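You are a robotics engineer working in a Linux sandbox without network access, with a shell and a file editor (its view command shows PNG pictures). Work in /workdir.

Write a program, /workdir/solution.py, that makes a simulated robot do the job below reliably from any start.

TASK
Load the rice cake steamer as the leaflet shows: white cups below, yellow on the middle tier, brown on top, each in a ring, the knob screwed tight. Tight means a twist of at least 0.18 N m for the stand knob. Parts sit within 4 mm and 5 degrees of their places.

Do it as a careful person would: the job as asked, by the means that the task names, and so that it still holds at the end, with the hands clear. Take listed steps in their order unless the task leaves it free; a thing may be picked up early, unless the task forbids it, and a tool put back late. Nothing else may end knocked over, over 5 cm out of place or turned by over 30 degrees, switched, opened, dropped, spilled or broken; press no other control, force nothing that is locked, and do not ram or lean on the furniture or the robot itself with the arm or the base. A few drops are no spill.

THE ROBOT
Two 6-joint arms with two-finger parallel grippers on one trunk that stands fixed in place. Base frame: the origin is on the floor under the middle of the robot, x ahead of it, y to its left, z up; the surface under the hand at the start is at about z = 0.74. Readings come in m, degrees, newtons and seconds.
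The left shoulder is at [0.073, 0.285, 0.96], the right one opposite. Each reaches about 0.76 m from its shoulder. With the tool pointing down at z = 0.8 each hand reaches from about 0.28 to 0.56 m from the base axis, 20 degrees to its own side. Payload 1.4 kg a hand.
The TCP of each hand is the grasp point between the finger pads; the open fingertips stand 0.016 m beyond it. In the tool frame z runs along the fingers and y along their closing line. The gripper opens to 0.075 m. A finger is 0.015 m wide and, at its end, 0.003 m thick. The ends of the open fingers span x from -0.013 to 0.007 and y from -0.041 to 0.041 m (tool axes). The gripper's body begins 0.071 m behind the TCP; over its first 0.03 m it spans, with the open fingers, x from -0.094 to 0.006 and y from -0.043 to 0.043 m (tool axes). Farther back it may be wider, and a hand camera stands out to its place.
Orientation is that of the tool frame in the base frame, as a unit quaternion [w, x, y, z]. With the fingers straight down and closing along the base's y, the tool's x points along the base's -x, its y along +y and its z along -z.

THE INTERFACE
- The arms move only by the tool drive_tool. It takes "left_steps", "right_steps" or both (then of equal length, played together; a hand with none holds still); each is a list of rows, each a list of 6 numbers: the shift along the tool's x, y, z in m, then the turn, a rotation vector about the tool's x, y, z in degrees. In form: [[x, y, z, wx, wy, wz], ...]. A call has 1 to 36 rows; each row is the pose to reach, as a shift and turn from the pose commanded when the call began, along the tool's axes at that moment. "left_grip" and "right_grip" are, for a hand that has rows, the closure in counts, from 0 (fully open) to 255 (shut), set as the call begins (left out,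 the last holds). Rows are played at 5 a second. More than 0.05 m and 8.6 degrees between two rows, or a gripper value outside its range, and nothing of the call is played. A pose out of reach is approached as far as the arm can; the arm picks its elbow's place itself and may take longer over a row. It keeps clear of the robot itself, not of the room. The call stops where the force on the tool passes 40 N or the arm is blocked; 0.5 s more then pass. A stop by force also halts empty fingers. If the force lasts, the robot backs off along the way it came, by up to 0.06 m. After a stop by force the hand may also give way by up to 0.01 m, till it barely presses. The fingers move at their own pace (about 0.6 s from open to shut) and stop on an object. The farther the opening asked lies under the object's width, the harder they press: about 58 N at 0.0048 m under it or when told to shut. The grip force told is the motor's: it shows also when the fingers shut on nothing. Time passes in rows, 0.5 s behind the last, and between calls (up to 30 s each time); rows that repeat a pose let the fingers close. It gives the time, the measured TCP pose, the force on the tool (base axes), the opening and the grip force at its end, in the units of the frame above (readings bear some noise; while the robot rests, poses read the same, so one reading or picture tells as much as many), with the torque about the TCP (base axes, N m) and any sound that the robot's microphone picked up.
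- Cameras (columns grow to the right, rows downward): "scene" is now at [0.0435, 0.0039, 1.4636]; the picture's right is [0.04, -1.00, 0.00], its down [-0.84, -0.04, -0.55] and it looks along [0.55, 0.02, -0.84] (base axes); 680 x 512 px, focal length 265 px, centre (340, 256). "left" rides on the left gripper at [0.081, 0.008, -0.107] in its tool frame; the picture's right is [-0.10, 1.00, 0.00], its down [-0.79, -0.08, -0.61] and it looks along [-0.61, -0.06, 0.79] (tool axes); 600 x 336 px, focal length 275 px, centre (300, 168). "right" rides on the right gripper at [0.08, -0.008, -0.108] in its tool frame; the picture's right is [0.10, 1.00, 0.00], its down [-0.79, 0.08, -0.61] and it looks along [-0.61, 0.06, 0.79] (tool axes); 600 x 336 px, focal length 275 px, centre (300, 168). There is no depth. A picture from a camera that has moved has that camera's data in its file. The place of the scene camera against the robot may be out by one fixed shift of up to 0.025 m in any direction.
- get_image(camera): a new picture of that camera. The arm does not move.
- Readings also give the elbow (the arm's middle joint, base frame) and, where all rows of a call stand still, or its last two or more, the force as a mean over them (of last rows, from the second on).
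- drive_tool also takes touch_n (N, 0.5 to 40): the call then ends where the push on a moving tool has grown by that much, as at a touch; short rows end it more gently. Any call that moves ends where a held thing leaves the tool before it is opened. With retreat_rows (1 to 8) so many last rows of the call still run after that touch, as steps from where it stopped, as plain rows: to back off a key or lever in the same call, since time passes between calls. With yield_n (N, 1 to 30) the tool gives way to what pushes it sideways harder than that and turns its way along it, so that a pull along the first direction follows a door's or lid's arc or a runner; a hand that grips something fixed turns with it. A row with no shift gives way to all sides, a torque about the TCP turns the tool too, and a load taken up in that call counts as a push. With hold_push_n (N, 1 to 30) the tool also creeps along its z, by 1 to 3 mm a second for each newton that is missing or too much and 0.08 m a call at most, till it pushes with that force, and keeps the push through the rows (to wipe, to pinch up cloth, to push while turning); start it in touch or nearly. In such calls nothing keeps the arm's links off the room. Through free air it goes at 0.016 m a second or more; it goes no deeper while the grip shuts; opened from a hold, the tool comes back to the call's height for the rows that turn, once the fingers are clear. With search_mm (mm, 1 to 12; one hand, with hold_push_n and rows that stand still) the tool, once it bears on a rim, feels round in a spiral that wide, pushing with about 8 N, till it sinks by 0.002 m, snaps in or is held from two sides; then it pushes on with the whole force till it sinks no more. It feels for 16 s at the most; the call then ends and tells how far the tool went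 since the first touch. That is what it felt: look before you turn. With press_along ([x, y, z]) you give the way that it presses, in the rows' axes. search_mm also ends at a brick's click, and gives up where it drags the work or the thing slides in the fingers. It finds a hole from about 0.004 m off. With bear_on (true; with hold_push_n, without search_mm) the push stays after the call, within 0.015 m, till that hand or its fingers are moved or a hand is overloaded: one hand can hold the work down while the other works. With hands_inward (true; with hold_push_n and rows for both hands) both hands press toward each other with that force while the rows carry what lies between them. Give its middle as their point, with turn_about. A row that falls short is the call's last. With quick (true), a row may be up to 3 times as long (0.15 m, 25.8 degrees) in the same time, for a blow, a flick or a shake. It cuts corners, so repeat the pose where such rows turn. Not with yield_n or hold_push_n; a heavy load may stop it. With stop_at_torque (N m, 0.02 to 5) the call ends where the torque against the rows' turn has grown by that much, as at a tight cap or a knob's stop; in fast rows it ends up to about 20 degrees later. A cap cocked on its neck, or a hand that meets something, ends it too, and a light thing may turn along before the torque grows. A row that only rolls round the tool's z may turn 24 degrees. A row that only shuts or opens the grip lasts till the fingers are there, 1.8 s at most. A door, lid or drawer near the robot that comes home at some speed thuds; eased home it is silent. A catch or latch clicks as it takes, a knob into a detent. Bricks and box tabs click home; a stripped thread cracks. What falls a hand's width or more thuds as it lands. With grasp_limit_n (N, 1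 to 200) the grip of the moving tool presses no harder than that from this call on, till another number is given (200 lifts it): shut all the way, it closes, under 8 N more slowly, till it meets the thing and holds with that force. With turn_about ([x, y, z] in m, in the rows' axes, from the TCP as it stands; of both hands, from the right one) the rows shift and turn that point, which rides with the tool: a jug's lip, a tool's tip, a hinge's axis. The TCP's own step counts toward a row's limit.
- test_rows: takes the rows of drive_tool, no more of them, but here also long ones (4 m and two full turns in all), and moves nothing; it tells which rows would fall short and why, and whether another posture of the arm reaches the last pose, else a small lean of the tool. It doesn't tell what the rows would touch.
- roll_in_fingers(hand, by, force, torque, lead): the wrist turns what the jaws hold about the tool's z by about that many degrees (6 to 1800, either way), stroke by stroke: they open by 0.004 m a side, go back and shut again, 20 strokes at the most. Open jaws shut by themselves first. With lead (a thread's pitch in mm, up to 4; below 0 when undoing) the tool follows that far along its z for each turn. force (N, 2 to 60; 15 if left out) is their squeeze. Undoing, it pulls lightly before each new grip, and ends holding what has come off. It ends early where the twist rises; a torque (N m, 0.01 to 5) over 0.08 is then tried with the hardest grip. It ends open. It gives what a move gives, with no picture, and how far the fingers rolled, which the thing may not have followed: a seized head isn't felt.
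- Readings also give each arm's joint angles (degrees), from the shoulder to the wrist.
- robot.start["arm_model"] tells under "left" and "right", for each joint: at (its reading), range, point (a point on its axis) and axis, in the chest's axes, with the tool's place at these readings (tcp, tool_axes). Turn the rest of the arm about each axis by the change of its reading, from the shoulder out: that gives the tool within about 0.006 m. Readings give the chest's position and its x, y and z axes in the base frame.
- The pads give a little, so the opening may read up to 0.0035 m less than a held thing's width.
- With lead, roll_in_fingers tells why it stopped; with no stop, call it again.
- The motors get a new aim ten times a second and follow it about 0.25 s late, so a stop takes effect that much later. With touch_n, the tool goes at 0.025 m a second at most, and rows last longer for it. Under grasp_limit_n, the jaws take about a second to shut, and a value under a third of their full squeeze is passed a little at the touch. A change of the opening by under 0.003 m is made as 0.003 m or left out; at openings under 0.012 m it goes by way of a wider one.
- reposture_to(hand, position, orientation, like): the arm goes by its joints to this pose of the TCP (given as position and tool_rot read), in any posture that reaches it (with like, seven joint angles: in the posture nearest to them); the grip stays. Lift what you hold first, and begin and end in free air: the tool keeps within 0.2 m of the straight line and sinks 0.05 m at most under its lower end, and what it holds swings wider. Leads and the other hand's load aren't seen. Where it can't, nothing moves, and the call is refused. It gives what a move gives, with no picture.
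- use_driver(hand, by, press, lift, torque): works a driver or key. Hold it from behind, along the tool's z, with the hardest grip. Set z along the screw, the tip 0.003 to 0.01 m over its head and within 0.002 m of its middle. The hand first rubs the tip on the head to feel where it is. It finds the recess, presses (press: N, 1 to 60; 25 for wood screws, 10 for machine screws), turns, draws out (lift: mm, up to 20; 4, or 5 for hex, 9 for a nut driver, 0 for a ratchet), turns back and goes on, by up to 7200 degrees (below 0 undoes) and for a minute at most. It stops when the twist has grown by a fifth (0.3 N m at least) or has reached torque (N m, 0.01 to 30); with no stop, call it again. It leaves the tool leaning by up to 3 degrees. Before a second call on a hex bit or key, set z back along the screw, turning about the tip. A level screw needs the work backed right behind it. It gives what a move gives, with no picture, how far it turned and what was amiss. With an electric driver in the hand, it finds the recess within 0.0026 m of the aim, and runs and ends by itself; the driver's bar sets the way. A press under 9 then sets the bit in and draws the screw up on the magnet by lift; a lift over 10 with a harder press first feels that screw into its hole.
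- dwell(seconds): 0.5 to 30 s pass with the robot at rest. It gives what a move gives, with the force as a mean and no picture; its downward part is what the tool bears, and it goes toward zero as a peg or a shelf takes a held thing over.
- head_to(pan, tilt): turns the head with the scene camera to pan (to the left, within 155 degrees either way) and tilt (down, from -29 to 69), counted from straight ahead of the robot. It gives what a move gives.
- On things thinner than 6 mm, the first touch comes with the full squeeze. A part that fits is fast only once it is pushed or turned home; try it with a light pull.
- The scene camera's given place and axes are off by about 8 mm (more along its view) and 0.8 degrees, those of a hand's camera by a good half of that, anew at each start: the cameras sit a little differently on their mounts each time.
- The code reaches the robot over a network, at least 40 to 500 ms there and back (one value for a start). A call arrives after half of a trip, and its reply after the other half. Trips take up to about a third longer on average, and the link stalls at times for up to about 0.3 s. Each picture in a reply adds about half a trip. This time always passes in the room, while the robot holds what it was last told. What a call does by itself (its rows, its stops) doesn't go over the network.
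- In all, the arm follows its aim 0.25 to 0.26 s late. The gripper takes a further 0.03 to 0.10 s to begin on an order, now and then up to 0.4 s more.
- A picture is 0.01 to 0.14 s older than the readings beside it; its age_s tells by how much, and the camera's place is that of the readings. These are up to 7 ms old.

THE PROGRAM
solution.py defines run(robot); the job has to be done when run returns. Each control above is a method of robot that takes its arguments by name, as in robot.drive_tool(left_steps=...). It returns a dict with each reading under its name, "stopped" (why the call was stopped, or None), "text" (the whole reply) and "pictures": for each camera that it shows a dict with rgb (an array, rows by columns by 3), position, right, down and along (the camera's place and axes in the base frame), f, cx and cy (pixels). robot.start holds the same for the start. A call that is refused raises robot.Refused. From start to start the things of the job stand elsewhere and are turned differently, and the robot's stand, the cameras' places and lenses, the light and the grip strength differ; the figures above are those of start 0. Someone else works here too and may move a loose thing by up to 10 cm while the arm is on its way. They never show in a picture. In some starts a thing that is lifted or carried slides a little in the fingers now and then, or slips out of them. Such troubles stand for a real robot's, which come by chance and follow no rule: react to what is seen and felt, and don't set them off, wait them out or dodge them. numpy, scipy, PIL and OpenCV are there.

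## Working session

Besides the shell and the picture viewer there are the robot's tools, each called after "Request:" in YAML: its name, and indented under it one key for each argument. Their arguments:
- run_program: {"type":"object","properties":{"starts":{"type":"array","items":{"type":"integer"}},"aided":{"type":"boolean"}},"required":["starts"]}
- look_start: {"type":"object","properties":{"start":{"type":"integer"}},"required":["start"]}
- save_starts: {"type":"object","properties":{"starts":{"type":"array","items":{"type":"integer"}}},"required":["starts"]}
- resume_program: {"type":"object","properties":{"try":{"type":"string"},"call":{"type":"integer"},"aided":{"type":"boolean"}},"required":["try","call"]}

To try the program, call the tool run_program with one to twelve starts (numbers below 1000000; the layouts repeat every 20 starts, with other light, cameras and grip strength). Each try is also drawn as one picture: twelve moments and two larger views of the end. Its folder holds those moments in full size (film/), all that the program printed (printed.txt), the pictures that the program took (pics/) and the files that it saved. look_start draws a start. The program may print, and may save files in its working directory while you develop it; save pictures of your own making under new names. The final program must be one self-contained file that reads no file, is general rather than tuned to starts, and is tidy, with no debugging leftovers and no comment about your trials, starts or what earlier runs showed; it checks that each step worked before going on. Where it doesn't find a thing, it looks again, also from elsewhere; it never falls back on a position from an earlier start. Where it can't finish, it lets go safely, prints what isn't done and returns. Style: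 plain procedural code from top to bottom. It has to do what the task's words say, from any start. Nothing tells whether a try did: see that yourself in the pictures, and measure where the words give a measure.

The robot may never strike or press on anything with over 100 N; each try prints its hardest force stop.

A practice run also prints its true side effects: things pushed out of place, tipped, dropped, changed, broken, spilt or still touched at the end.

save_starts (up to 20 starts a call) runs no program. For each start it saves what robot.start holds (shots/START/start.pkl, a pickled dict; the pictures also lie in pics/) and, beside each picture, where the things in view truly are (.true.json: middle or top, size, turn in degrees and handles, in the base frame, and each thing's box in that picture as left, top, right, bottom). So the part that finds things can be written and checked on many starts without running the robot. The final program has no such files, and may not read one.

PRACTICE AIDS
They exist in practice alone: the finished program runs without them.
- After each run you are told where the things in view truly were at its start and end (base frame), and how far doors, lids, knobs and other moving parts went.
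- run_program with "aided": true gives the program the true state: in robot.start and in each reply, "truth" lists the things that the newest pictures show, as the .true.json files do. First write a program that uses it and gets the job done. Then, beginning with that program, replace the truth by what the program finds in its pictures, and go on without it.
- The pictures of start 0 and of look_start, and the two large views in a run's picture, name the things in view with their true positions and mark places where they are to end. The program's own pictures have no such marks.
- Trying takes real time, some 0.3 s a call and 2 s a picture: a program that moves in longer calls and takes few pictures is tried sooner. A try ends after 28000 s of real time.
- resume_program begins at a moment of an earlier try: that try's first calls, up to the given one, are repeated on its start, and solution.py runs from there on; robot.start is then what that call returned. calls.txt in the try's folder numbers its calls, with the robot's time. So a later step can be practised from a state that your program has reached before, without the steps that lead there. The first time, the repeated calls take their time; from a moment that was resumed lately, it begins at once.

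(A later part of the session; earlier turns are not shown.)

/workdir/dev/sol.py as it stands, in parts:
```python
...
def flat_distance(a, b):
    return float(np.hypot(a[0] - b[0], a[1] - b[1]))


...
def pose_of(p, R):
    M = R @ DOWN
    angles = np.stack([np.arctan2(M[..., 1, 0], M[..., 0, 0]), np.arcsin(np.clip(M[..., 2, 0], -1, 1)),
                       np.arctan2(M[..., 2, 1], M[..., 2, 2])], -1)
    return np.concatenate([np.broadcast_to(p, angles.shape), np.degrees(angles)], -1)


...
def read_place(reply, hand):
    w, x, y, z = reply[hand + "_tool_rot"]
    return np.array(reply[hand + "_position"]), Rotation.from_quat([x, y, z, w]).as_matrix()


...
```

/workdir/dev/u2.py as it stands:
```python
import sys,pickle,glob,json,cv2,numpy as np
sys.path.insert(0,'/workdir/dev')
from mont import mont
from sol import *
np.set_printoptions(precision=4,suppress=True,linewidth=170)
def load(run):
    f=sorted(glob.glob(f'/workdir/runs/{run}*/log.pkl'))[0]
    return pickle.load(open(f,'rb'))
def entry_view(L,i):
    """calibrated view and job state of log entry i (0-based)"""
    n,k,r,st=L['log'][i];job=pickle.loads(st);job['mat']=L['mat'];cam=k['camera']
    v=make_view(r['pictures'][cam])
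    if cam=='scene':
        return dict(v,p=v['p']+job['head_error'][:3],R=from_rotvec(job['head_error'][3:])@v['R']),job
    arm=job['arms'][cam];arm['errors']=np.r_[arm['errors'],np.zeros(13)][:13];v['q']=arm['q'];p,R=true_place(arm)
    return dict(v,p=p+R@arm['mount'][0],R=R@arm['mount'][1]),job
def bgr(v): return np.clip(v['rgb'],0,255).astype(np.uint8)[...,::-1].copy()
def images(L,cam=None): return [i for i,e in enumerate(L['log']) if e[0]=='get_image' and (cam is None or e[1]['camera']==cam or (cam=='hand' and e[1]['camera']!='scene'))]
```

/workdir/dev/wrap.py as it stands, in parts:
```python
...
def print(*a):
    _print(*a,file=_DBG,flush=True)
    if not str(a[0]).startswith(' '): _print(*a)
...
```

Request:
run_program:
  starts: [40,41,42,43,44,45,46,47,48,49,50,51]
  aided: true

```text
start 40: the program ran to its end; ended at 590 s after 259 calls; force stops 0; side effects: none; picture: runs/028_start40/film.png
truly, at the start (base frame, m): steamer stand middle [0.515, -0.005, 0.829], turned -89.0 degrees; white batter cup middle [0.414, -0.318, 0.764], turned -163.0 degrees; white batter cup middle [0.489, -0.157, 0.764], turned 21.0 degrees; white batter cup middle [0.594, -0.228, 0.764], turned 91.0 degrees; white batter cup middle [0.596, -0.308, 0.764], turned 91.0 degrees; steamer tier middle [0.566, 0.197, 0.771], turned -69.0 degrees; yellow batter cup middle [0.598, -0.416, 0.764], turned -60.0 degrees; yellow batter cup middle [0.514, -0.414, 0.764], turned 53.0 degrees; yellow batter cup middle [0.517, -0.234, 0.764], turned 30.0 degrees; yellow batter cup middle [0.501, -0.31, 0.764], turned 91.0 degrees; steamer tier middle [0.42, 0.411, 0.771], turned -5.0 degrees; brown batter cup middle [0.365, -0.409, 0.764], turned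 99.0 degrees; brown batter cup middle [0.37, 0.029, 0.764], turned 85.0 degrees; brown batter cup middle [0.593, -0.148, 0.764], turned 91.0 degrees; brown batter cup middle [0.37, -0.235, 0.764], turned -164.0 degrees; stand knob middle [0.351, -0.075, 0.762], turned 66.0 degrees
truly, at the end (base frame, m): steamer stand middle [0.515, -0.005, 0.829], turned -89.0 degrees; white batter cup middle [0.414, -0.318, 0.764], turned -163.0 degrees; white batter cup middle [0.485, -0.159, 0.764], turned 21.0 degrees; white batter cup middle [0.591, -0.229, 0.764], turned 91.0 degrees; white batter cup middle [0.591, -0.314, 0.764], turned 92.0 degrees; steamer tier middle [0.499, 0.194, 0.771], turned -70.0 degrees; yellow batter cup middle [0.593, -0.42, 0.764], turned -60.0 degrees; yellow batter cup middle [0.509, -0.425, 0.77], turned 3.0 degrees; yellow batter cup middle [0.515, -0.238, 0.764], turned 29.0 degrees; yellow batter cup middle [0.501, -0.31, 0.764], turned 91.0 degrees; steamer tier middle [0.416, 0.414, 0.771], turned -6.0 degrees; brown batter cup middle [0.362, -0.423, 0.77], turned 143.0 degrees; brown batter cup middle [0.359, 0.026, 0.764], turned 84.0 degrees; brown batter cup middle [0.588, -0.146, 0.764], turned 91.0 degrees; brown batter cup middle [0.366, -0.242, 0.764], turned -163.0 degrees; stand knob middle [0.342, -0.076, 0.762], turned 65.0 degrees
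calibrated False
gauge rot 0.12 shift (0.8-5.4j) resid [ 5.6 32.9  1.8 31.2]

start 41: the program ran to its end; ended at 593 s after 262 calls; force stops 0; side effects: none; picture: runs/028_start41/film.png
truly, at the start (base frame, m): steamer stand middle [0.534, 0.192, 0.829], turned -2.0 degrees; white batter cup middle [0.34, -0.09, 0.764], turned 8.0 degrees; white batter cup middle [0.365, 0.047, 0.764], turned 32.0 degrees; white batter cup middle [0.604, -0.035, 0.764], turned 171.0 degrees; white batter cup middle [0.642, -0.143, 0.764], turned 18.0 degrees; steamer tier middle [0.559, 0.404, 0.771], turned -69.0 degrees; yellow batter cup middle [0.427, -0.208, 0.764], turned -5.0 degrees; yellow batter cup middle [0.496, -0.183, 0.764], turned 91.0 degrees; yellow batter cup middle [0.509, -0.032, 0.764], turned 171.0 degrees; yellow batter cup middle [0.495, -0.103, 0.764], turned 91.0 degrees; steamer tier middle [0.406, 0.536, 0.771], turned -49.0 degrees; brown batter cup middle [0.342, -0.184, 0.764], turned 18.0 degrees; brown batter cup middle [0.363, 0.167, 0.764], turned 152.0 degrees; brown batter cup middle [0.561, 0.059, 0.764], turned -44.0 degrees; brown batter cup middle [0.398, -0.025, 0.764], turned 91.0 degrees; stand knob middle [0.375, 0.311, 0.762], turned 157.0 degrees
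truly, at the end (base frame, m): steamer stand middle [0.534, 0.192, 0.829], turned -2.0 degrees; white batter cup middle [0.338, -0.094, 0.764], turned 8.0 degrees; white batter cup middle [0.364, 0.049, 0.764], turned 32.0 degrees; white batter cup middle [0.604, -0.035, 0.764], turned 171.0 degrees; white batter cup middle [0.642, -0.143, 0.764], turned 18.0 degrees; steamer tier middle [0.557, 0.403, 0.771], turned -68.0 degrees; yellow batter cup middle [0.424, -0.207, 0.764], turned -3.0 degrees; yellow batter cup middle [0.495, -0.184, 0.764], turned 91.0 degrees; yellow batter cup middle [0.507, -0.029, 0.764], turned 171.0 degrees; yellow batter cup middle [0.494, -0.106, 0.764], turned 90.0 degrees; steamer tier middle [0.404, 0.535, 0.771], turned -49.0 degrees; brown batter cup middle [0.341, -0.178, 0.764], turned 18.0 degrees; brown batter cup middle [0.363, 0.164, 0.764], turned 152.0 degrees; brown batter cup middle [0.559, 0.062, 0.764], turned -44.0 degrees; brown batter cup middle [0.397, -0.028, 0.764], turned 92.0 degrees; stand knob middle [0.371, 0.311, 0.762], turned 157.0 degrees
calibrated True
gauge rot 0.35 shift (-0.9+1.4j) resid [0.1 0.  0.1]

start 42: the program ran to its end; ended at 608 s after 260 calls; force stops 0; side effects: none; picture: runs/028_start42/film.png
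truly, at the start (base frame, m): steamer stand middle [0.365, 0.053, 0.829], turned -90.0 degrees; white batter cup middle [0.232, -0.249, 0.764], turned -62.0 degrees; white batter cup middle [0.224, 0.08, 0.764], turned -98.0 degrees; white batter cup middle [0.44, -0.172, 0.764], turned 90.0 degrees; white batter cup middle [0.446, -0.275, 0.764], turned -169.0 degrees; steamer tier middle [0.42, 0.253, 0.771], turned -70.0 degrees; yellow batter cup middle [0.472, -0.363, 0.764], turned -91.0 degrees; yellow batter cup middle [0.345, -0.332, 0.764], turned 90.0 degrees; yellow batter cup middle [0.344, -0.404, 0.754], turned 22.0 degrees; yellow batter cup middle [0.348, -0.228, 0.764], turned 132.0 degrees; steamer tier middle [0.27, 0.388, 0.771], turned -50.0 degrees; brown batter cup middle [0.213, -0.367, 0.764], turned -13.0 degrees; brown batter cup middle [0.316, -0.118, 0.764], turned 178.0 degrees; brown batter cup middle [0.47, -0.093, 0.764], turned 175.0 degrees; brown batter cup middle [0.21, -0.167, 0.764], turned -144.0 degrees; stand knob middle [0.236, 0.182, 0.762], turned -102.0 degrees
truly, at the end (base frame, m): steamer stand middle [0.365, 0.053, 0.829], turned -90.0 degrees; white batter cup middle [0.232, -0.249, 0.764], turned -62.0 degrees; white batter cup middle [0.224, 0.08, 0.764], turned -98.0 degrees; white batter cup middle [0.435, -0.174, 0.764], turned 90.0 degrees; white batter cup middle [0.443, -0.274, 0.764], turned -169.0 degrees; steamer tier middle [0.418, 0.253, 0.771], turned -70.0 degrees; yellow batter cup middle [0.342, -0.33, 0.764], turned 90.0 degrees; yellow batter cup middle [0.343, -0.228, 0.764], turned 132.0 degrees; steamer tier middle [0.266, 0.387, 0.771], turned -54.0 degrees; brown batter cup middle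 [0.213, -0.367, 0.764], turned -13.0 degrees; brown batter cup middle [0.314, -0.116, 0.764], turned 178.0 degrees; brown batter cup middle [0.465, -0.091, 0.764], turned 174.0 degrees; brown batter cup middle [0.21, -0.167, 0.764], turned -144.0 degrees; stand knob middle [0.23, 0.187, 0.762], turned -100.0 degrees; blue prep board middle [0.345, 0.053, 0.745], turned -90.0 degrees; rice cake steamer leaflet middle [0.658, 0.155, 0.873], turned -94.0 degrees
calibrated True
gauge rot 0.21 shift (-1.1+0.2j) resid [0.1 0.1 0.1]

start 43: the program ran to its end; ended at 631 s after 256 calls; force stops 0; side effects: none; picture: runs/028_start43/film.png
truly, at the start (base frame, m): steamer stand middle [0.515, 0.053, 0.829], turned -90.0 degrees; white batter cup middle [0.4, -0.252, 0.764], turned 90.0 degrees; white batter cup middle [0.374, -0.036, 0.764], turned -165.0 degrees; white batter cup middle [0.59, -0.172, 0.764], turned 90.0 degrees; white batter cup middle [0.59, -0.252, 0.764], turned 90.0 degrees; steamer tier middle [0.57, 0.253, 0.771], turned -70.0 degrees; yellow batter cup middle [0.565, -0.342, 0.764], turned -155.0 degrees; yellow batter cup middle [0.49, -0.316, 0.764], turned -174.0 degrees; yellow batter cup middle [0.495, -0.172, 0.764], turned 90.0 degrees; yellow batter cup middle [0.482, -0.246, 0.764], turned -65.0 degrees; steamer tier middle [0.432, 0.486, 0.771], turned 22.0 degrees; brown batter cup middle [0.405, -0.36, 0.764], turned 78.0 degrees; brown batter cup middle [0.495, -0.092, 0.764], turned 90.0 degrees; brown batter cup middle [0.588, -0.08, 0.764], turned -99.0 degrees; brown batter cup middle [0.385, -0.177, 0.764], turned -26.0 degrees; stand knob middle [0.335, 0.23, 0.762], turned -168.0 degrees
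truly, at the end (base frame, m): steamer stand middle [0.515, 0.053, 0.829], turned -90.0 degrees; white batter cup middle [0.4, -0.252, 0.764], turned 90.0 degrees; white batter cup middle [0.369, -0.036, 0.764], turned -165.0 degrees; white batter cup middle [0.587, -0.174, 0.764], turned 90.0 degrees; white batter cup middle [0.588, -0.251, 0.764], turned 90.0 degrees; steamer tier middle [0.565, 0.252, 0.771], turned -71.0 degrees; yellow batter cup middle [0.527, -0.217, 0.77], turned 152.0 degrees; yellow batter cup middle [0.477, -0.245, 0.764], turned -65.0 degrees; steamer tier middle [0.432, 0.486, 0.771], turned 22.0 degrees; brown batter cup middle [0.491, -0.089, 0.764], turned 90.0 degrees; brown batter cup middle [0.584, -0.083, 0.764], turned -100.0 degrees; brown batter cup middle [0.382, -0.178, 0.764], turned -26.0 degrees; stand knob middle [0.328, 0.23, 0.762], turned -168.0 degrees; blue prep board middle [0.495, 0.053, 0.745], turned -90.0 degrees; rice cake steamer leaflet middle [0.822, 0.015, 0.873], turned -85.0 degrees; green napkin middle [0.688, -0.514, 0.763], its own corners [[0.703, -0.517, 0.741], [0.721, -0.41, 0.741], [0.656, -0.445, 0.754], [0.671, -0.633, 0.741]], 23% lying open
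calibrated True
gauge rot -0.10 shift -0j resid [0.9 0.8 1.6]

start 44: the program ran to its end; ended at 599 s after 262 calls; force stops 0; side effects: none; picture: runs/028_start44/film.png
truly, at the start (base frame, m): steamer stand middle [0.369, 0.057, 0.829], turned -89.0 degrees; white batter cup middle [0.254, -0.238, 0.764], turned -167.0 degrees; white batter cup middle [0.216, -0.126, 0.764], turned -122.0 degrees; white batter cup middle [0.447, -0.167, 0.764], turned 91.0 degrees; white batter cup middle [0.479, -0.252, 0.764], turned 161.0 degrees; steamer tier middle [0.421, 0.257, 0.771], turned -69.0 degrees; yellow batter cup middle [0.493, -0.331, 0.764], turned 165.0 degrees; yellow batter cup middle [0.355, -0.329, 0.764], turned 91.0 degrees; yellow batter cup middle [0.352, -0.169, 0.764], turned 91.0 degrees; yellow batter cup middle [0.353, -0.249, 0.764], turned 91.0 degrees; steamer tier middle [0.269, 0.39, 0.771], turned -49.0 degrees; brown batter cup middle [0.202, -0.358, 0.764], turned -75.0 degrees; brown batter cup middle [0.214, -0.015, 0.764], turned -129.0 degrees; brown batter cup middle [0.486, -0.079, 0.764], turned -134.0 degrees; brown batter cup middle [0.366, -0.416, 0.754], turned 44.0 degrees; stand knob middle [0.277, 0.172, 0.762], turned 102.0 degrees
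truly, at the end (base frame, m): steamer stand middle [0.369, 0.057, 0.829], turned -89.0 degrees; white batter cup middle [0.253, -0.235, 0.764], turned -167.0 degrees; white batter cup middle [0.216, -0.126, 0.764], turned -122.0 degrees; white batter cup middle [0.442, -0.165, 0.764], turned 91.0 degrees; white batter cup middle [0.433, -0.269, 0.764], turned 128.0 degrees; yellow batter cup middle [0.489, -0.325, 0.764], turned 165.0 degrees; yellow batter cup middle [0.35, -0.324, 0.764], turned 92.0 degrees; yellow batter cup middle [0.351, -0.165, 0.764], turned 90.0 degrees; yellow batter cup middle [0.348, -0.246, 0.764], turned 90.0 degrees; steamer tier middle [0.265, 0.388, 0.771], turned -53.0 degrees; brown batter cup middle [0.202, -0.358, 0.764], turned -75.0 degrees; brown batter cup middle [0.214, -0.015, 0.764], turned -129.0 degrees; brown batter cup middle [0.482, -0.072, 0.764], turned -134.0 degrees; brown batter cup middle [0.363, -0.409, 0.754], turned 43.0 degrees; stand knob middle [0.276, 0.17, 0.762], turned 103.0 degrees; blue prep board middle [0.349, 0.056, 0.745], turned -89.0 degrees
calibrated True
gauge rot -0.02 shift (0.8+1.3j) resid [0.5 0.3 0.1]

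start 45: the program ran to its end; ended at 604 s after 257 calls; force stops 0; side effects: none; picture: runs/028_start45/film.png
truly, at the start (base frame, m): steamer stand middle [0.451, 0.15, 0.829], turned -91.0 degrees; white batter cup middle [0.333, -0.154, 0.764], turned 89.0 degrees; white batter cup middle [0.404, 0.013, 0.764], turned -102.0 degrees; white batter cup middle [0.523, -0.076, 0.764], turned 89.0 degrees; white batter cup middle [0.509, -0.151, 0.764], turned 149.0 degrees; steamer tier middle [0.508, 0.349, 0.771], turned -71.0 degrees; yellow batter cup middle [0.491, -0.253, 0.764], turned -10.0 degrees; yellow batter cup middle [0.57, -0.265, 0.764], turned -154.0 degrees; yellow batter cup middle [0.428, -0.075, 0.764], turned 89.0 degrees; yellow batter cup middle [0.428, -0.155, 0.764], turned 89.0 degrees; steamer tier middle [0.359, 0.486, 0.771], turned -51.0 degrees; brown batter cup middle [0.364, -0.223, 0.764], turned 90.0 degrees; brown batter cup middle [0.295, 0.106, 0.764], turned -83.0 degrees; brown batter cup middle [0.611, -0.145, 0.76], turned -144.0 degrees; brown batter cup middle [0.299, -0.067, 0.764], turned -127.0 degrees; stand knob middle [0.292, 0.226, 0.762], turned 94.0 degrees
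truly, at the end (base frame, m): steamer stand middle [0.451, 0.15, 0.829], turned -91.0 degrees; white batter cup middle [0.332, -0.151, 0.764], turned 89.0 degrees; white batter cup middle [0.403, 0.015, 0.764], turned -102.0 degrees; white batter cup middle [0.52, -0.075, 0.764], turned 89.0 degrees; white batter cup middle [0.506, -0.15, 0.764], turned 148.0 degrees; steamer tier middle [0.504, 0.348, 0.771], turned -70.0 degrees; yellow batter cup middle [0.488, -0.25, 0.764], turned -9.0 degrees; yellow batter cup middle [0.566, -0.263, 0.764], turned -154.0 degrees; yellow batter cup middle [0.425, -0.076, 0.764], turned 89.0 degrees; yellow batter cup middle [0.427, -0.151, 0.764], turned 90.0 degrees; steamer tier middle [0.357, 0.485, 0.771], turned -50.0 degrees; brown batter cup middle [0.364, -0.223, 0.764], turned 90.0 degrees; brown batter cup middle [0.294, 0.105, 0.764], turned -86.0 degrees; brown batter cup middle [0.611, -0.145, 0.76], turned -145.0 degrees; brown batter cup middle [0.3, -0.063, 0.764], turned -127.0 degrees; stand knob middle [0.291, 0.221, 0.762], turned 94.0 degrees
calibrated True
gauge rot 0.15 shift (-0.1+0.9j) resid [0.4 0.4 0.2]

start 46: the program ran to its end; ended at 658 s after 254 calls; force stops 0; side effects: none; picture: runs/028_start46/film.png
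truly, at the start (base frame, m): steamer stand middle [0.558, 0.196, 0.829], turned -89.0 degrees; white batter cup middle [0.365, -0.102, 0.764], turned -8.0 degrees; white batter cup middle [0.342, 0.149, 0.764], turned 39.0 degrees; white batter cup middle [0.576, -0.017, 0.764], turned 90.0 degrees; white batter cup middle [0.576, -0.097, 0.764], turned 90.0 degrees; steamer tier middle [0.555, 0.408, 0.771], turned -70.0 degrees; yellow batter cup middle [0.629, -0.19, 0.764], turned -142.0 degrees; yellow batter cup middle [0.463, -0.201, 0.764], turned 177.0 degrees; yellow batter cup middle [0.454, -0.271, 0.754], turned 82.0 degrees; yellow batter cup middle [0.501, -0.132, 0.764], turned 178.0 degrees; steamer tier middle [0.405, 0.542, 0.771], turned -50.0 degrees; brown batter cup middle [0.353, -0.169, 0.764], turned -11.0 degrees; brown batter cup middle [0.43, 0.057, 0.764], turned -156.0 degrees; brown batter cup middle [0.636, 0.047, 0.764], turned 100.0 degrees; brown batter cup middle [0.39, -0.034, 0.764], turned -168.0 degrees; stand knob middle [0.336, 0.216, 0.762], turned 36.0 degrees
truly, at the end (base frame, m): steamer stand middle [0.558, 0.196, 0.829], turned -89.0 degrees; white batter cup middle [0.438, -0.104, 0.764], turned 4.0 degrees; white batter cup middle [0.34, 0.147, 0.764], turned 38.0 degrees; white batter cup middle [0.576, -0.017, 0.764], turned 90.0 degrees; white batter cup middle [0.573, -0.098, 0.764], turned 90.0 degrees; steamer tier middle [0.555, 0.406, 0.771], turned -70.0 degrees; yellow batter cup middle [0.627, -0.192, 0.764], turned -140.0 degrees; yellow batter cup middle [0.459, -0.2, 0.764], turned 177.0 degrees; yellow batter cup middle [0.45, -0.271, 0.754], turned 82.0 degrees; yellow batter cup middle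 [0.499, -0.133, 0.764], turned 177.0 degrees; steamer tier middle [0.404, 0.54, 0.771], turned -50.0 degrees; brown batter cup middle [0.35, -0.166, 0.764], turned -11.0 degrees; brown batter cup middle [0.428, 0.059, 0.764], turned -156.0 degrees; brown batter cup middle [0.636, 0.047, 0.764], turned 100.0 degrees; brown batter cup middle [0.389, -0.032, 0.764], turned -168.0 degrees; stand knob middle [0.331, 0.219, 0.762], turned 35.0 degrees
calibrated True
gauge rot -0.01 shift (-0.8+0.1j) resid [0.7 0.4 1. ]

start 47: the program ran to its end; ended at 622 s after 273 calls; force stops 0; side effects: none; picture: runs/028_start47/film.png
truly, at the start (base frame, m): steamer stand middle [0.418, 0.158, 0.829], turned -90.0 degrees; white batter cup middle [0.302, -0.147, 0.764], turned 90.0 degrees; white batter cup middle [0.256, 0.081, 0.764], turned -1.0 degrees; white batter cup middle [0.492, -0.068, 0.764], turned 90.0 degrees; white batter cup middle [0.492, -0.148, 0.764], turned 90.0 degrees; steamer tier middle [0.474, 0.357, 0.771], turned -70.0 degrees; yellow batter cup middle [0.474, -0.236, 0.764], turned -161.0 degrees; yellow batter cup middle [0.397, -0.227, 0.764], turned 90.0 degrees; yellow batter cup middle [0.397, -0.067, 0.764], turned 90.0 degrees; yellow batter cup middle [0.397, -0.147, 0.764], turned 90.0 degrees; steamer tier middle [0.324, 0.493, 0.771], turned -50.0 degrees; brown batter cup middle [0.276, -0.219, 0.764], turned -139.0 degrees; brown batter cup middle [0.255, 0.162, 0.764], turned 141.0 degrees; brown batter cup middle [0.492, 0.012, 0.764], turned 90.0 degrees; brown batter cup middle [0.283, -0.075, 0.764], turned -5.0 degrees; stand knob middle [0.256, 0.332, 0.762], turned -179.0 degrees
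truly, at the end (base frame, m): steamer stand middle [0.418, 0.158, 0.829], turned -90.0 degrees; white batter cup middle [0.304, -0.141, 0.764], turned 90.0 degrees; white batter cup middle [0.256, 0.076, 0.764], turned 0.0 degrees; white batter cup middle [0.491, -0.065, 0.764], turned 90.0 degrees; white batter cup middle [0.49, -0.149, 0.764], turned 90.0 degrees; steamer tier middle [0.472, 0.355, 0.771], turned -69.0 degrees; yellow batter cup middle [0.474, -0.236, 0.764], turned -161.0 degrees; yellow batter cup middle [0.397, -0.227, 0.764], turned 90.0 degrees; yellow batter cup middle [0.395, -0.065, 0.764], turned 90.0 degrees; yellow batter cup middle [0.392, -0.15, 0.764], turned 89.0 degrees; steamer tier middle [0.322, 0.49, 0.771], turned -50.0 degrees; brown batter cup middle [0.271, -0.224, 0.764], turned -137.0 degrees; brown batter cup middle [0.25, 0.165, 0.764], turned 141.0 degrees; brown batter cup middle [0.49, 0.01, 0.764], turned 90.0 degrees; brown batter cup middle [0.283, -0.081, 0.764], turned -5.0 degrees; stand knob middle [0.247, 0.332, 0.762], turned 180.0 degrees
calibrated True
gauge rot 0.51 shift (-0.1+0.1j) resid [0.4 0.6 0.3]

start 48: the program ran to its end; ended at 643 s after 268 calls; force stops 0; side effects: none; picture: runs/028_start48/film.png
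truly, at the start (base frame, m): steamer stand middle [0.415, 0.053, 0.829], turned -90.0 degrees; white batter cup middle [0.249, -0.264, 0.764], turned 155.0 degrees; white batter cup middle [0.269, 0.084, 0.764], turned -131.0 degrees; white batter cup middle [0.49, -0.172, 0.764], turned 90.0 degrees; white batter cup middle [0.49, -0.252, 0.764], turned 90.0 degrees; steamer tier middle [0.47, 0.253, 0.771], turned -70.0 degrees; yellow batter cup middle [0.49, -0.332, 0.764], turned 90.0 degrees; yellow batter cup middle [0.371, -0.347, 0.764], turned -22.0 degrees; yellow batter cup middle [0.395, -0.172, 0.764], turned 90.0 degrees; yellow batter cup middle [0.326, -0.259, 0.764], turned 87.0 degrees; steamer tier middle [0.32, 0.388, 0.771], turned -50.0 degrees; brown batter cup middle [0.299, -0.358, 0.764], turned -6.0 degrees; brown batter cup middle [0.398, -0.104, 0.764], turned -84.0 degrees; brown batter cup middle [0.58, -0.289, 0.759], turned -39.0 degrees; brown batter cup middle [0.3, -0.172, 0.764], turned 90.0 degrees; stand knob middle [0.267, 0.009, 0.762], turned 44.0 degrees
truly, at the end (base frame, m): steamer stand middle [0.415, 0.053, 0.829], turned -90.0 degrees; white batter cup middle [0.249, -0.264, 0.764], turned 155.0 degrees; white batter cup middle [0.267, 0.085, 0.764], turned -131.0 degrees; white batter cup middle [0.487, -0.171, 0.764], turned 91.0 degrees; white batter cup middle [0.484, -0.249, 0.764], turned 86.0 degrees; steamer tier middle [0.47, 0.253, 0.771], turned -71.0 degrees; yellow batter cup middle [0.486, -0.327, 0.764], turned 91.0 degrees; yellow batter cup middle [0.366, -0.343, 0.764], turned -21.0 degrees; yellow batter cup middle [0.39, -0.176, 0.764], turned 90.0 degrees; yellow batter cup middle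 [0.321, -0.259, 0.764], turned 88.0 degrees; steamer tier middle [0.321, 0.389, 0.771], turned -54.0 degrees; brown batter cup middle [0.294, -0.354, 0.764], turned -5.0 degrees; brown batter cup middle [0.393, -0.105, 0.764], turned -84.0 degrees; brown batter cup middle [0.58, -0.289, 0.759], turned -39.0 degrees; brown batter cup middle [0.3, -0.17, 0.764], turned 90.0 degrees; stand knob middle [0.266, 0.013, 0.762], turned 44.0 degrees
calibrated True
gauge rot 0.38 shift (-0+0.8j) resid [0.2 0.2 0. ]

start 49: the program ran to its end; ended at 514 s after 238 calls; force stops 0; side effects: none; picture: runs/028_start49/film.png
truly, at the start (base frame, m): steamer stand middle [0.365, 0.053, 0.829], turned -90.0 degrees; white batter cup middle [0.195, -0.241, 0.764], turned -41.0 degrees; white batter cup middle [0.266, -0.127, 0.764], turned 143.0 degrees; white batter cup middle [0.458, -0.175, 0.764], turned 128.0 degrees; white batter cup middle [0.44, -0.252, 0.764], turned 90.0 degrees; steamer tier middle [0.42, 0.253, 0.771], turned -70.0 degrees; yellow batter cup middle [0.418, -0.336, 0.764], turned 19.0 degrees; yellow batter cup middle [0.345, -0.332, 0.764], turned 90.0 degrees; yellow batter cup middle [0.345, -0.172, 0.764], turned 90.0 degrees; yellow batter cup middle [0.37, -0.263, 0.764], turned 17.0 degrees; steamer tier middle [0.27, 0.388, 0.771], turned -50.0 degrees; brown batter cup middle [0.272, -0.344, 0.764], turned -129.0 degrees; brown batter cup middle [0.376, -0.096, 0.764], turned 157.0 degrees; brown batter cup middle [0.471, -0.078, 0.764], turned 62.0 degrees; brown batter cup middle [0.369, -0.414, 0.754], turned -97.0 degrees; stand knob middle [0.222, 0.066, 0.762], turned 74.0 degrees
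truly, at the end (base frame, m): steamer stand middle [0.365, 0.053, 0.829], turned -90.0 degrees; white batter cup middle [0.195, -0.241, 0.764], turned -41.0 degrees; white batter cup middle [0.264, -0.129, 0.764], turned 143.0 degrees; white batter cup middle [0.455, -0.174, 0.764], turned 127.0 degrees; white batter cup middle [0.437, -0.25, 0.764], turned 89.0 degrees; steamer tier middle [0.417, 0.252, 0.771], turned -70.0 degrees; yellow batter cup middle [0.415, -0.332, 0.764], turned 19.0 degrees; yellow batter cup middle [0.345, -0.332, 0.764], turned 90.0 degrees; yellow batter cup middle [0.342, -0.173, 0.764], turned 90.0 degrees; yellow batter cup middle [0.364, -0.262, 0.764], turned 18.0 degrees; steamer tier middle [0.266, 0.385, 0.771], turned -51.0 degrees; brown batter cup middle [0.265, -0.342, 0.764], turned -129.0 degrees; brown batter cup middle [0.374, -0.096, 0.764], turned 157.0 degrees; brown batter cup middle [0.469, -0.078, 0.764], turned 62.0 degrees; brown batter cup middle [0.367, -0.41, 0.754], turned -98.0 degrees; stand knob middle [0.222, 0.066, 0.762], turned 74.0 degrees
calibrated True
gauge rot 0.11 shift (-0.6+0.3j) resid [0.1 0.1 0.1]

start 50: the program ran to its end; ended at 588 s after 261 calls; force stops 0; side effects: none; picture: runs/028_start50/film.png
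truly, at the start (base frame, m): steamer stand middle [0.468, 0.062, 0.829], turned -90.0 degrees; white batter cup middle [0.323, -0.234, 0.764], turned -136.0 degrees; white batter cup middle [0.322, -0.046, 0.764], turned -31.0 degrees; white batter cup middle [0.542, -0.163, 0.764], turned 90.0 degrees; white batter cup middle [0.552, -0.25, 0.764], turned -142.0 degrees; steamer tier middle [0.524, 0.262, 0.771], turned -70.0 degrees; yellow batter cup middle [0.541, -0.323, 0.764], turned 90.0 degrees; yellow batter cup middle [0.431, -0.316, 0.764], turned 0.0 degrees; yellow batter cup middle [0.447, -0.162, 0.764], turned 90.0 degrees; yellow batter cup middle [0.466, -0.228, 0.764], turned -16.0 degrees; steamer tier middle [0.375, 0.398, 0.771], turned -50.0 degrees; brown batter cup middle [0.351, -0.322, 0.764], turned 90.0 degrees; brown batter cup middle [0.296, -0.145, 0.764], turned 143.0 degrees; brown batter cup middle [0.632, -0.282, 0.759], turned 108.0 degrees; brown batter cup middle [0.435, -0.431, 0.754], turned -5.0 degrees; stand knob middle [0.304, 0.125, 0.762], turned -64.0 degrees
truly, at the end (base frame, m): steamer stand middle [0.468, 0.062, 0.829], turned -90.0 degrees; white batter cup middle [0.318, -0.236, 0.764], turned -136.0 degrees; white batter cup middle [0.32, -0.044, 0.764], turned -31.0 degrees; white batter cup middle [0.539, -0.165, 0.764], turned 90.0 degrees; white batter cup middle [0.546, -0.251, 0.764], turned -143.0 degrees; steamer tier middle [0.521, 0.263, 0.771], turned -70.0 degrees; yellow batter cup middle [0.541, -0.323, 0.764], turned 90.0 degrees; yellow batter cup middle [0.427, -0.314, 0.764], turned 0.0 degrees; yellow batter cup middle [0.444, -0.163, 0.764], turned 90.0 degrees; yellow batter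 cup middle [0.464, -0.229, 0.764], turned -16.0 degrees; steamer tier middle [0.372, 0.397, 0.771], turned -51.0 degrees; brown batter cup middle [0.344, -0.319, 0.764], turned 90.0 degrees; brown batter cup middle [0.295, -0.142, 0.764], turned 143.0 degrees; brown batter cup middle [0.632, -0.282, 0.759], turned 108.0 degrees; brown batter cup middle [0.432, -0.426, 0.754], turned -6.0 degrees; stand knob middle [0.301, 0.123, 0.762], turned -64.0 degrees
calibrated True
gauge rot 0.06 shift (0.5-0j) resid [0.2 0.4 0.2]

start 51: the program ran to its end; ended at 595 s after 260 calls; force stops 0; side effects: none; picture: runs/028_start51/film.png
truly, at the start (base frame, m): steamer stand middle [0.378, 0.058, 0.829], turned 5.0 degrees; white batter cup middle [0.23, -0.235, 0.764], turned -84.0 degrees; white batter cup middle [0.253, -0.069, 0.764], turned 91.0 degrees; white batter cup middle [0.418, -0.169, 0.764], turned 167.0 degrees; white batter cup middle [0.485, -0.224, 0.764], turned -85.0 degrees; steamer tier middle [0.415, 0.28, 0.771], turned -69.0 degrees; yellow batter cup middle [0.472, -0.297, 0.764], turned 88.0 degrees; yellow batter cup middle [0.354, -0.306, 0.764], turned 91.0 degrees; yellow batter cup middle [0.35, -0.146, 0.764], turned 91.0 degrees; yellow batter cup middle [0.352, -0.226, 0.764], turned 91.0 degrees; steamer tier middle [0.262, 0.412, 0.771], turned -49.0 degrees; brown batter cup middle [0.259, -0.309, 0.764], turned 91.0 degrees; brown batter cup middle [0.216, 0.063, 0.764], turned -149.0 degrees; brown batter cup middle [0.443, -0.064, 0.764], turned 91.0 degrees; brown batter cup middle [0.201, -0.167, 0.764], turned 10.0 degrees; stand knob middle [0.258, 0.205, 0.762], turned -124.0 degrees
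truly, at the end (base frame, m): steamer stand middle [0.378, 0.058, 0.829], turned 5.0 degrees; white batter cup middle [0.23, -0.235, 0.764], turned -84.0 degrees; white batter cup middle [0.247, -0.077, 0.764], turned 91.0 degrees; white batter cup middle [0.415, -0.168, 0.764], turned 167.0 degrees; white batter cup middle [0.482, -0.223, 0.764], turned -84.0 degrees; steamer tier middle [0.415, 0.28, 0.771], turned -69.0 degrees; yellow batter cup middle [0.345, -0.146, 0.764], turned 91.0 degrees; yellow batter cup middle [0.347, -0.226, 0.764], turned 91.0 degrees; steamer tier middle [0.259, 0.409, 0.771], turned -49.0 degrees; brown batter cup middle [0.251, -0.307, 0.764], turned 91.0 degrees; brown batter cup middle [0.216, 0.063, 0.764], turned -149.0 degrees; brown batter cup middle [0.443, -0.063, 0.764], turned 91.0 degrees; brown batter cup middle [0.201, -0.167, 0.764], turned 10.0 degrees; stand knob middle [0.259, 0.201, 0.762], turned -125.0 degrees; blue prep board middle [0.345, 0.079, 0.745], turned -89.0 degrees; rice cake steamer leaflet middle [0.667, 0.084, 0.873], turned -98.0 degrees
calibrated True
gauge rot -0.08 shift (0.2+0.2j) resid [0.2 0.2 0.3]
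```

```bash
cd /workdir; for s in 40 41 42 43 44 45 46 47 48 49 50 51; do echo "== $s: $(tail -1 runs/028_start$s/debug.txt)"; done
```

```text
== 40:  c10[-11  -7   4]/1 | c1[-11   4  -6]/7 | c1[-18 -12   7]/2 | c10[-3 -2  7]/1 | t10[ 3 -5  5]/1 | c10[-10  -7   7]/1 | k10[-10   5  -5]/8 | SLIP c10 t=6.6 from [ 0.37 -0.41] hand [ 0.36 -0.41  0.82] -> [([0.362, -0.423, 0.77], 79), ([0.359, 0.026, 0.764], 0)] | c10[-6 -5  9]/2 | t10[ 1 -6  0]/1 | c10[-8 -6 10]/1 | c10[-4 -2  8]/1 | SLIP c10 t=6.4 from [ 0.52 -0.42] hand [ 0.51 -0.42  0.82] -> [([0.509, -0.425, 0.77], 79), ([0.362, -0.423, 0.77], 79), ([0.359, 0.026, 0.764], 0)]
== 41:  c1 | c1 | c1 | c10 | t10 | c10 | k10 | c1 | c1 | t10 | c10 | c10 | c1
== 42:  c1 | c1 | c10 | c10 | t10 | c1 | k10 | c1 | c1 | t10 | c1 | c10 | c10
== 43:  c1[1 1 1]/5 | SLIP c10 t=7.0 from [ 0.53 -0.22] hand [ 0.53 -0.22  0.82] -> [([0.527, -0.217, 0.77], 79)] | c10[4 2 2]/8 | c10 | t10 | c1[4 1 2]/5 | k10 | c10[3 2 0]/7 | c1 | t10 | c10 | c1 | c10
== 44:  c1 | c10 | c10 | c10 | t10 | c1 | k10 | c10 | c1 | t10 | c1 | c10 | c1
== 45:  c1 | c1[ 1  0 -1]/6 | c10[0 1 0]/8 | c1 | t10 | c10 | k10 | c1 | c10[-1  0  0]/5 | t10 | c1 | c1 | SLIP c1 t=6.0 from [0.3  0.11] hand [0.29 0.1  0.82] -> [([0.294, 0.105, 0.764], 0)]
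== 46:  c1 | c10 | c1 | c10[ 5 -2 -1]/6 | t10 | k10[ 7 -2 -1]/7 | c10 | c10 | t10 | c10[ 4 -1 -1]/4 | c1 | c10
== 47:  c1 | c1 | c1[3 3 1]/2 | c10 | t10 | c10 | k10[ 4  0 -1]/1 | c1 | c1 | t10 | c10 | c1 | c1
== 48:  c10 | c1 | c10 | c1 | t10 | c10 | k10 | c10 | c10 | t10 | c10 | c10 | c1
== 49:  c10 | c1 | c10 | c1 | t10 | c1 | c10 | c10 | t10 | c10 | c10 | c1
== 50:  c1 | c10 | c10 | c1 | t10 | c10 | k10 | c10 | c10 | t10 | c1 | c10 | c10
== 51:  c10 | c1 | c1 | c1 | t10 | c10 | k10 | c10 | c1 | t10 | c1 | c10 | c10
```

```bash
cd /workdir; cat > dev/t31.py <<'E'
import pickle,sys,numpy as np
sys.path.insert(0,'/workdir/dev')
from sol import *
for run in ['028_start40','028_start43','028_start45','026_start36']:
    L=pickle.load(open('/workdir/runs/%s/log.pkl'%run,'rb'))['log']
    for i,e in enumerate(L):
        if 'left the tool' in e[2]['text']:
            print(run,i,e[2]['stopped'])
            for j in range(i-3,i+2):
                n,k,r,_=L[j]
                h='left' if 'left_steps' in k else 'right'
                p,R=read_place(r,h)
                print('   ',j,n,len(k.get(h+'_steps',[])),'t=%.1f'%r['time_s'],pose_of(p,R).round(3)[[2,3,4,5]],r[h+'_opening'],r[h+'_finger_force'],[l for l in r['text'].split('\n') if 'sound' in l.lower() or 'thud' in l])
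E
python3 dev/t31.py
```

```text
028_start45 251 stopped in row 7 (right hand): the held thing left the tool; the commanded pose is now the measured one
    248 drive_tool 8 t=587.0 [ 7.8400e-01  5.9647e+01  3.9520e+00 -2.0000e-02] 0.0684 0.0 []
    249 drive_tool 1 t=587.9 [ 0.785 59.638  3.967  0.237] 0.0684 0.0 []
    250 drive_tool 2 t=590.8 [ 0.785 59.64   4.066  0.18 ] 0.0462 16.4 []
    251 drive_tool 8 t=593.0 [ 0.825 59.485  3.397  0.171] 0.0343 0.0 []
    252 dwell 0 t=595.8 [ 0.824 59.64   3.299  0.223] 0.0 25.0 []
026_start36 53 stopped in row 5 (left hand): the held thing left the tool; the commanded pose is now the measured one
    50 drive_tool 1 t=102.4 [  0.789 -47.92   20.801   0.295] 0.0681 0.0 []
    51 drive_tool 2 t=104.9 [  0.789 -48.03   20.793   0.315] 0.0463 16.4 []
    52 drive_tool 8 t=107.3 [  0.829 -47.883  20.382   0.359] 0.0463 16.1 []
    53 drive_tool 14 t=109.9 [  0.845 -57.788  20.778   2.941] 0.0255 0.0 []
    54 reposture_to 0 t=110.8 [ 0.991 -9.984  0.248 -0.208] 0.0749 0.0 []
026_start36 448 stopped in row 8 (left hand): the held thing left the tool; the commanded pose is now the measured one
    445 drive_tool 1 t=1101.2 [  0.8   -49.816  47.34   -0.67 ] 0.0676 0.0 []
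    446 drive_tool 2 t=1103.7 [  0.8   -49.816  47.34   -0.67 ] 0.0463 17.6 []
    447 drive_tool 8 t=1106.1 [  0.842 -49.88   46.975  -0.407] 0.0463 17.2 []
    448 drive_tool 21 t=1109.9 [  0.849 -43.95   46.09    0.055] 0.0169 0.0 []
    449 reposture_to 0 t=1110.8 [ 0.992 -8.828  0.853 -0.624] 0.0749 0.1 []
026_start36 1045 stopped in row 6 (left hand): the held thing left the tool; the commanded pose is now the measured one
    1042 drive_tool 5 t=2479.0 [  0.781 -18.397  20.657   0.785] 0.0679 0.0 []
    1043 drive_tool 1 t=2479.9 [  0.781 -18.397  20.657   0.785] 0.0679 0.0 []
    1044 drive_tool 2 t=2482.6 [  0.781 -18.397  20.657   0.785] 0.0458 16.5 []
    1045 drive_tool 8 t=2485.7 [  0.828 -18.421  21.363   0.787] 0.0177 0.0 []
    1046 reposture_to 0 t=2486.6 [ 0.991 -8.25   1.226 -1.061] 0.0676 0.0 []
```

```bash
cd /workdir; cat > dev/t31.py <<'E'
import pickle,sys,numpy as np
sys.path.insert(0,'/workdir/dev')
from sol import *
for run in ['028_start40','028_start43']:
    L=pickle.load(open('/workdir/runs/%s/log.pkl'%run,'rb'))['log']
    for i,e in enumerate(L):
        if e[0]=='dwell' and e[1]['seconds']==2:
            print(run,i,e[2]['stopped'])
            for j in range(i-4,i+1):
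                n,k,r,_=L[j]
                h='left' if 'left_steps' in k else 'right'
                p,R=read_place(r,h)
                T=[t for t in r['truth'] if 'cup' in t['name']]
                t=min(T,key=lambda t:flat_distance(t['centre'],p)) if T else None
                print('   ',j,n,len(k.get(h+'_steps',[])),'t=%.1f'%r['time_s'],pose_of(p,R).round(3),r[h+'_opening'],r[h+'_finger_force'],[l for l in r['text'].split('\n') if 'sound' in l.lower() or 'thud' in l],t and (t['centre'],t['tilt']),r['stopped'])
E
python3 dev/t31.py
```

```text
028_start40 174 None
    170 drive_tool 1 t=390.3 [  0.369  -0.423   0.767 -18.844   4.243  -5.23 ] 0.068 0.1 [] ([0.368, -0.404, 0.77], 79) None
    171 drive_tool 2 t=392.1 [  0.369  -0.422   0.767 -18.836   4.201  -4.999] 0.0272 57.8 [] ([0.364, -0.417, 0.774], 94) None
    172 drive_tool 4 t=393.6 [  0.369  -0.422   0.767 -18.836   4.201  -4.999] 0.0678 0.0 [] ([0.362, -0.423, 0.77], 79) None
    173 drive_tool 8 t=396.0 [  0.367  -0.421   0.812 -18.757   3.388  -5.02 ] 0.0678 0.0 [] ([0.362, -0.423, 0.77], 79) None
    174 dwell 0 t=398.7 [  0.367  -0.421   0.812 -18.753   3.5    -5.002] 0.0678 0.0 [] ([0.362, -0.423, 0.77], 79) None
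028_start40 255 None
    251 drive_tool 1 t=577.0 [  0.51   -0.419   0.77  -12.777   4.047  -6.239] 0.0678 0.4 [] ([0.514, -0.405, 0.77], 79) None
    252 drive_tool 2 t=578.6 [  0.51   -0.418   0.77  -12.781   4.034  -6.125] 0.0272 58.0 [] ([0.511, -0.42, 0.774], 93) None
    253 drive_tool 4 t=580.1 [  0.51   -0.419   0.77  -12.781   4.034  -6.125] 0.068 0.0 [] ([0.509, -0.425, 0.77], 79) None
    254 drive_tool 8 t=582.5 [  0.508  -0.419   0.811 -12.814   3.454  -6.074] 0.068 0.0 [] ([0.509, -0.425, 0.77], 79) None
    255 dwell 0 t=585.3 [  0.508  -0.419   0.812 -12.814   3.454  -6.074] 0.068 0.0 [] ([0.509, -0.425, 0.77], 79) None
028_start43 65 None
    61 drive_tool 1 t=140.7 [ 0.527 -0.222  0.779 16.68   4.65   3.26 ] 0.068 0.2 [] ([0.533, -0.236, 0.77], 79) None
    62 drive_tool 2 t=142.4 [ 0.528 -0.223  0.78  16.697  4.697  2.789] 0.0273 53.3 [] ([0.528, -0.22, 0.773], 91) None
    63 drive_tool 4 t=144.1 [ 0.528 -0.223  0.78  16.697  4.697  2.789] 0.0683 0.0 [] ([0.527, -0.217, 0.77], 79) None
    64 drive_tool 8 t=146.6 [ 0.528 -0.224  0.822 16.597  4.015  2.893] 0.0683 0.1 [] ([0.527, -0.217, 0.77], 79) None
    65 dwell 0 t=149.4 [ 0.528 -0.224  0.823 16.595  4.129  2.876] 0.0683 0.1 [] ([0.527, -0.217, 0.77], 79) None
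```

```bash
cd /workdir; cat dev/tr.py; python3 dev/tr.py 028_start43 52 63 all; python3 dev/tr.py 028_start40 0 45; python3 dev/tr.py 028_start40 164 171 all
```

```text
# tr.py run from to : per call, what moved
from u2 import *
L=load(sys.argv[1]);last={}
for i,(n,k,r,st) in enumerate(L['log']):
    T={(t['name'],tuple(t['centre']),t.get('tilt',0)) for t in r.get('truth',[])}
    new=[t for t in T if t not in last and not any(t[0]==u[0] and np.linalg.norm(np.subtract(t[1],u[1]))<0.0018 and abs(t[2]-u[2])<2 for u in last)]
    last=dict.fromkeys([u for u in last if not any(u[0]==t[0] and np.linalg.norm(np.subtract(t[1],u[1]))<0.02 for t in new)]+new)
    if int(sys.argv[2])<=i+1<=int(sys.argv[3]) and n!='dwell' and (new or len(sys.argv)>4):
        h='left' if 'left_steps' in k or k.get('hand')=='left' else 'right'
        print(i+1,n[:5],h[0],len(k.get(h+'_steps',[])),r.get('time_s'),r.get(h+'_position'),r.get(h+'_opening'),r.get(h+'_finger_force'),[(t[0].replace(' batter cup',''),t[1],t[2]) for t in new],[l for l in r['text'].split('\n') if 'heard' in l or 'stopped' in l][:1])
52 drive r 14 120.2 [0.4756, -0.2507, 0.819] 0.046 16.0 [('yellow', (0.478, -0.246, 0.809), 1)] []
53 drive r 7 123.0 [0.4763, -0.2493, 0.7785] 0.046 16.4 [('yellow', (0.479, -0.245, 0.768), 0)] []
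54 drive r 7 125.3 [0.4743, -0.2487, 0.7744] 0.046 16.2 [('yellow', (0.477, -0.245, 0.764), 1)] []
55 drive r 4 127.0 [0.4738, -0.2484, 0.7732] 0.0678 0.0 [] []
56 drive r 8 129.5 [0.4734, -0.2499, 0.8158] 0.0678 0.1 [] []
57 drive r 9 132.8 [0.4918, -0.1734, 0.8236] 0.0678 0.1 [('yellow', (0.53, -0.219, 0.764), 0)] []
59 get_i r 0 None None None None [] []
60 drive r 10 137.7 [0.5273, -0.2238, 0.778] 0.0678 0.0 [('yellow', (0.533, -0.239, 0.77), 79)] []
61 drive r 5 139.6 [0.5269, -0.2212, 0.7788] 0.068 0.2 [('yellow', (0.533, -0.236, 0.77), 79)] []
62 drive r 1 140.7 [0.5269, -0.2216, 0.7787] 0.068 0.2 [] []
63 drive r 2 142.4 [0.5275, -0.223, 0.78] 0.0273 53.3 [('yellow', (0.528, -0.22, 0.773), 91)] []
1 repos l 0 0.9 [0.2668, 0.057, 0.987] 0.075 0.0 [('steamer stand', (0.515, -0.005, 0.829), 0), ('white', (0.596, -0.308, 0.764), 0), ('white', (0.414, -0.318, 0.764), 0), ('brown', (0.365, -0.409, 0.764), 0), ('brown', (0.593, -0.148, 0.764), 0), ('steamer tier', (0.566, 0.197, 0.771), 0), ('yellow', (0.501, -0.31, 0.764), 0), ('yellow', (0.517, -0.234, 0.764), 0), ('stand knob', (0.351, -0.075, 0.762), 0), ('white', (0.489, -0.157, 0.764), 0), ('brown', (0.37, -0.235, 0.764), 0), ('yellow', (0.598, -0.416, 0.764), 0), ('brown', (0.37, 0.029, 0.764), 0), ('yellow', (0.514, -0.414, 0.764), 0), ('white', (0.594, -0.228, 0.764), 0), ('steamer tier', (0.42, 0.411, 0.771), 0)] []
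24 drive l 18 47.2 [0.5525, 0.1441, 0.8528] 0.075 0.1 [('steamer tier', (0.502, 0.198, 0.771), 0)] []
164 drive l 21 378.6 [0.1904, 0.5194, 0.9826] 0.0521 0.0 [] []
165 drive l 8 380.9 [0.0595, 0.5291, 1.02] 0.0521 0.0 [] []
166 drive r 10 383.7 [0.3674, -0.4244, 0.8136] 0.068 0.0 [] []
168 get_i r 0 None None None None [] []
169 drive r 8 387.6 [0.3655, -0.422, 0.7673] 0.068 0.5 [('brown', (0.368, -0.404, 0.77), 79)] []
170 drive r 5 389.4 [0.3686, -0.4234, 0.767] 0.068 0.5 [] []
171 drive r 1 390.3 [0.3689, -0.4231, 0.767] 0.068 0.1 [] []
```

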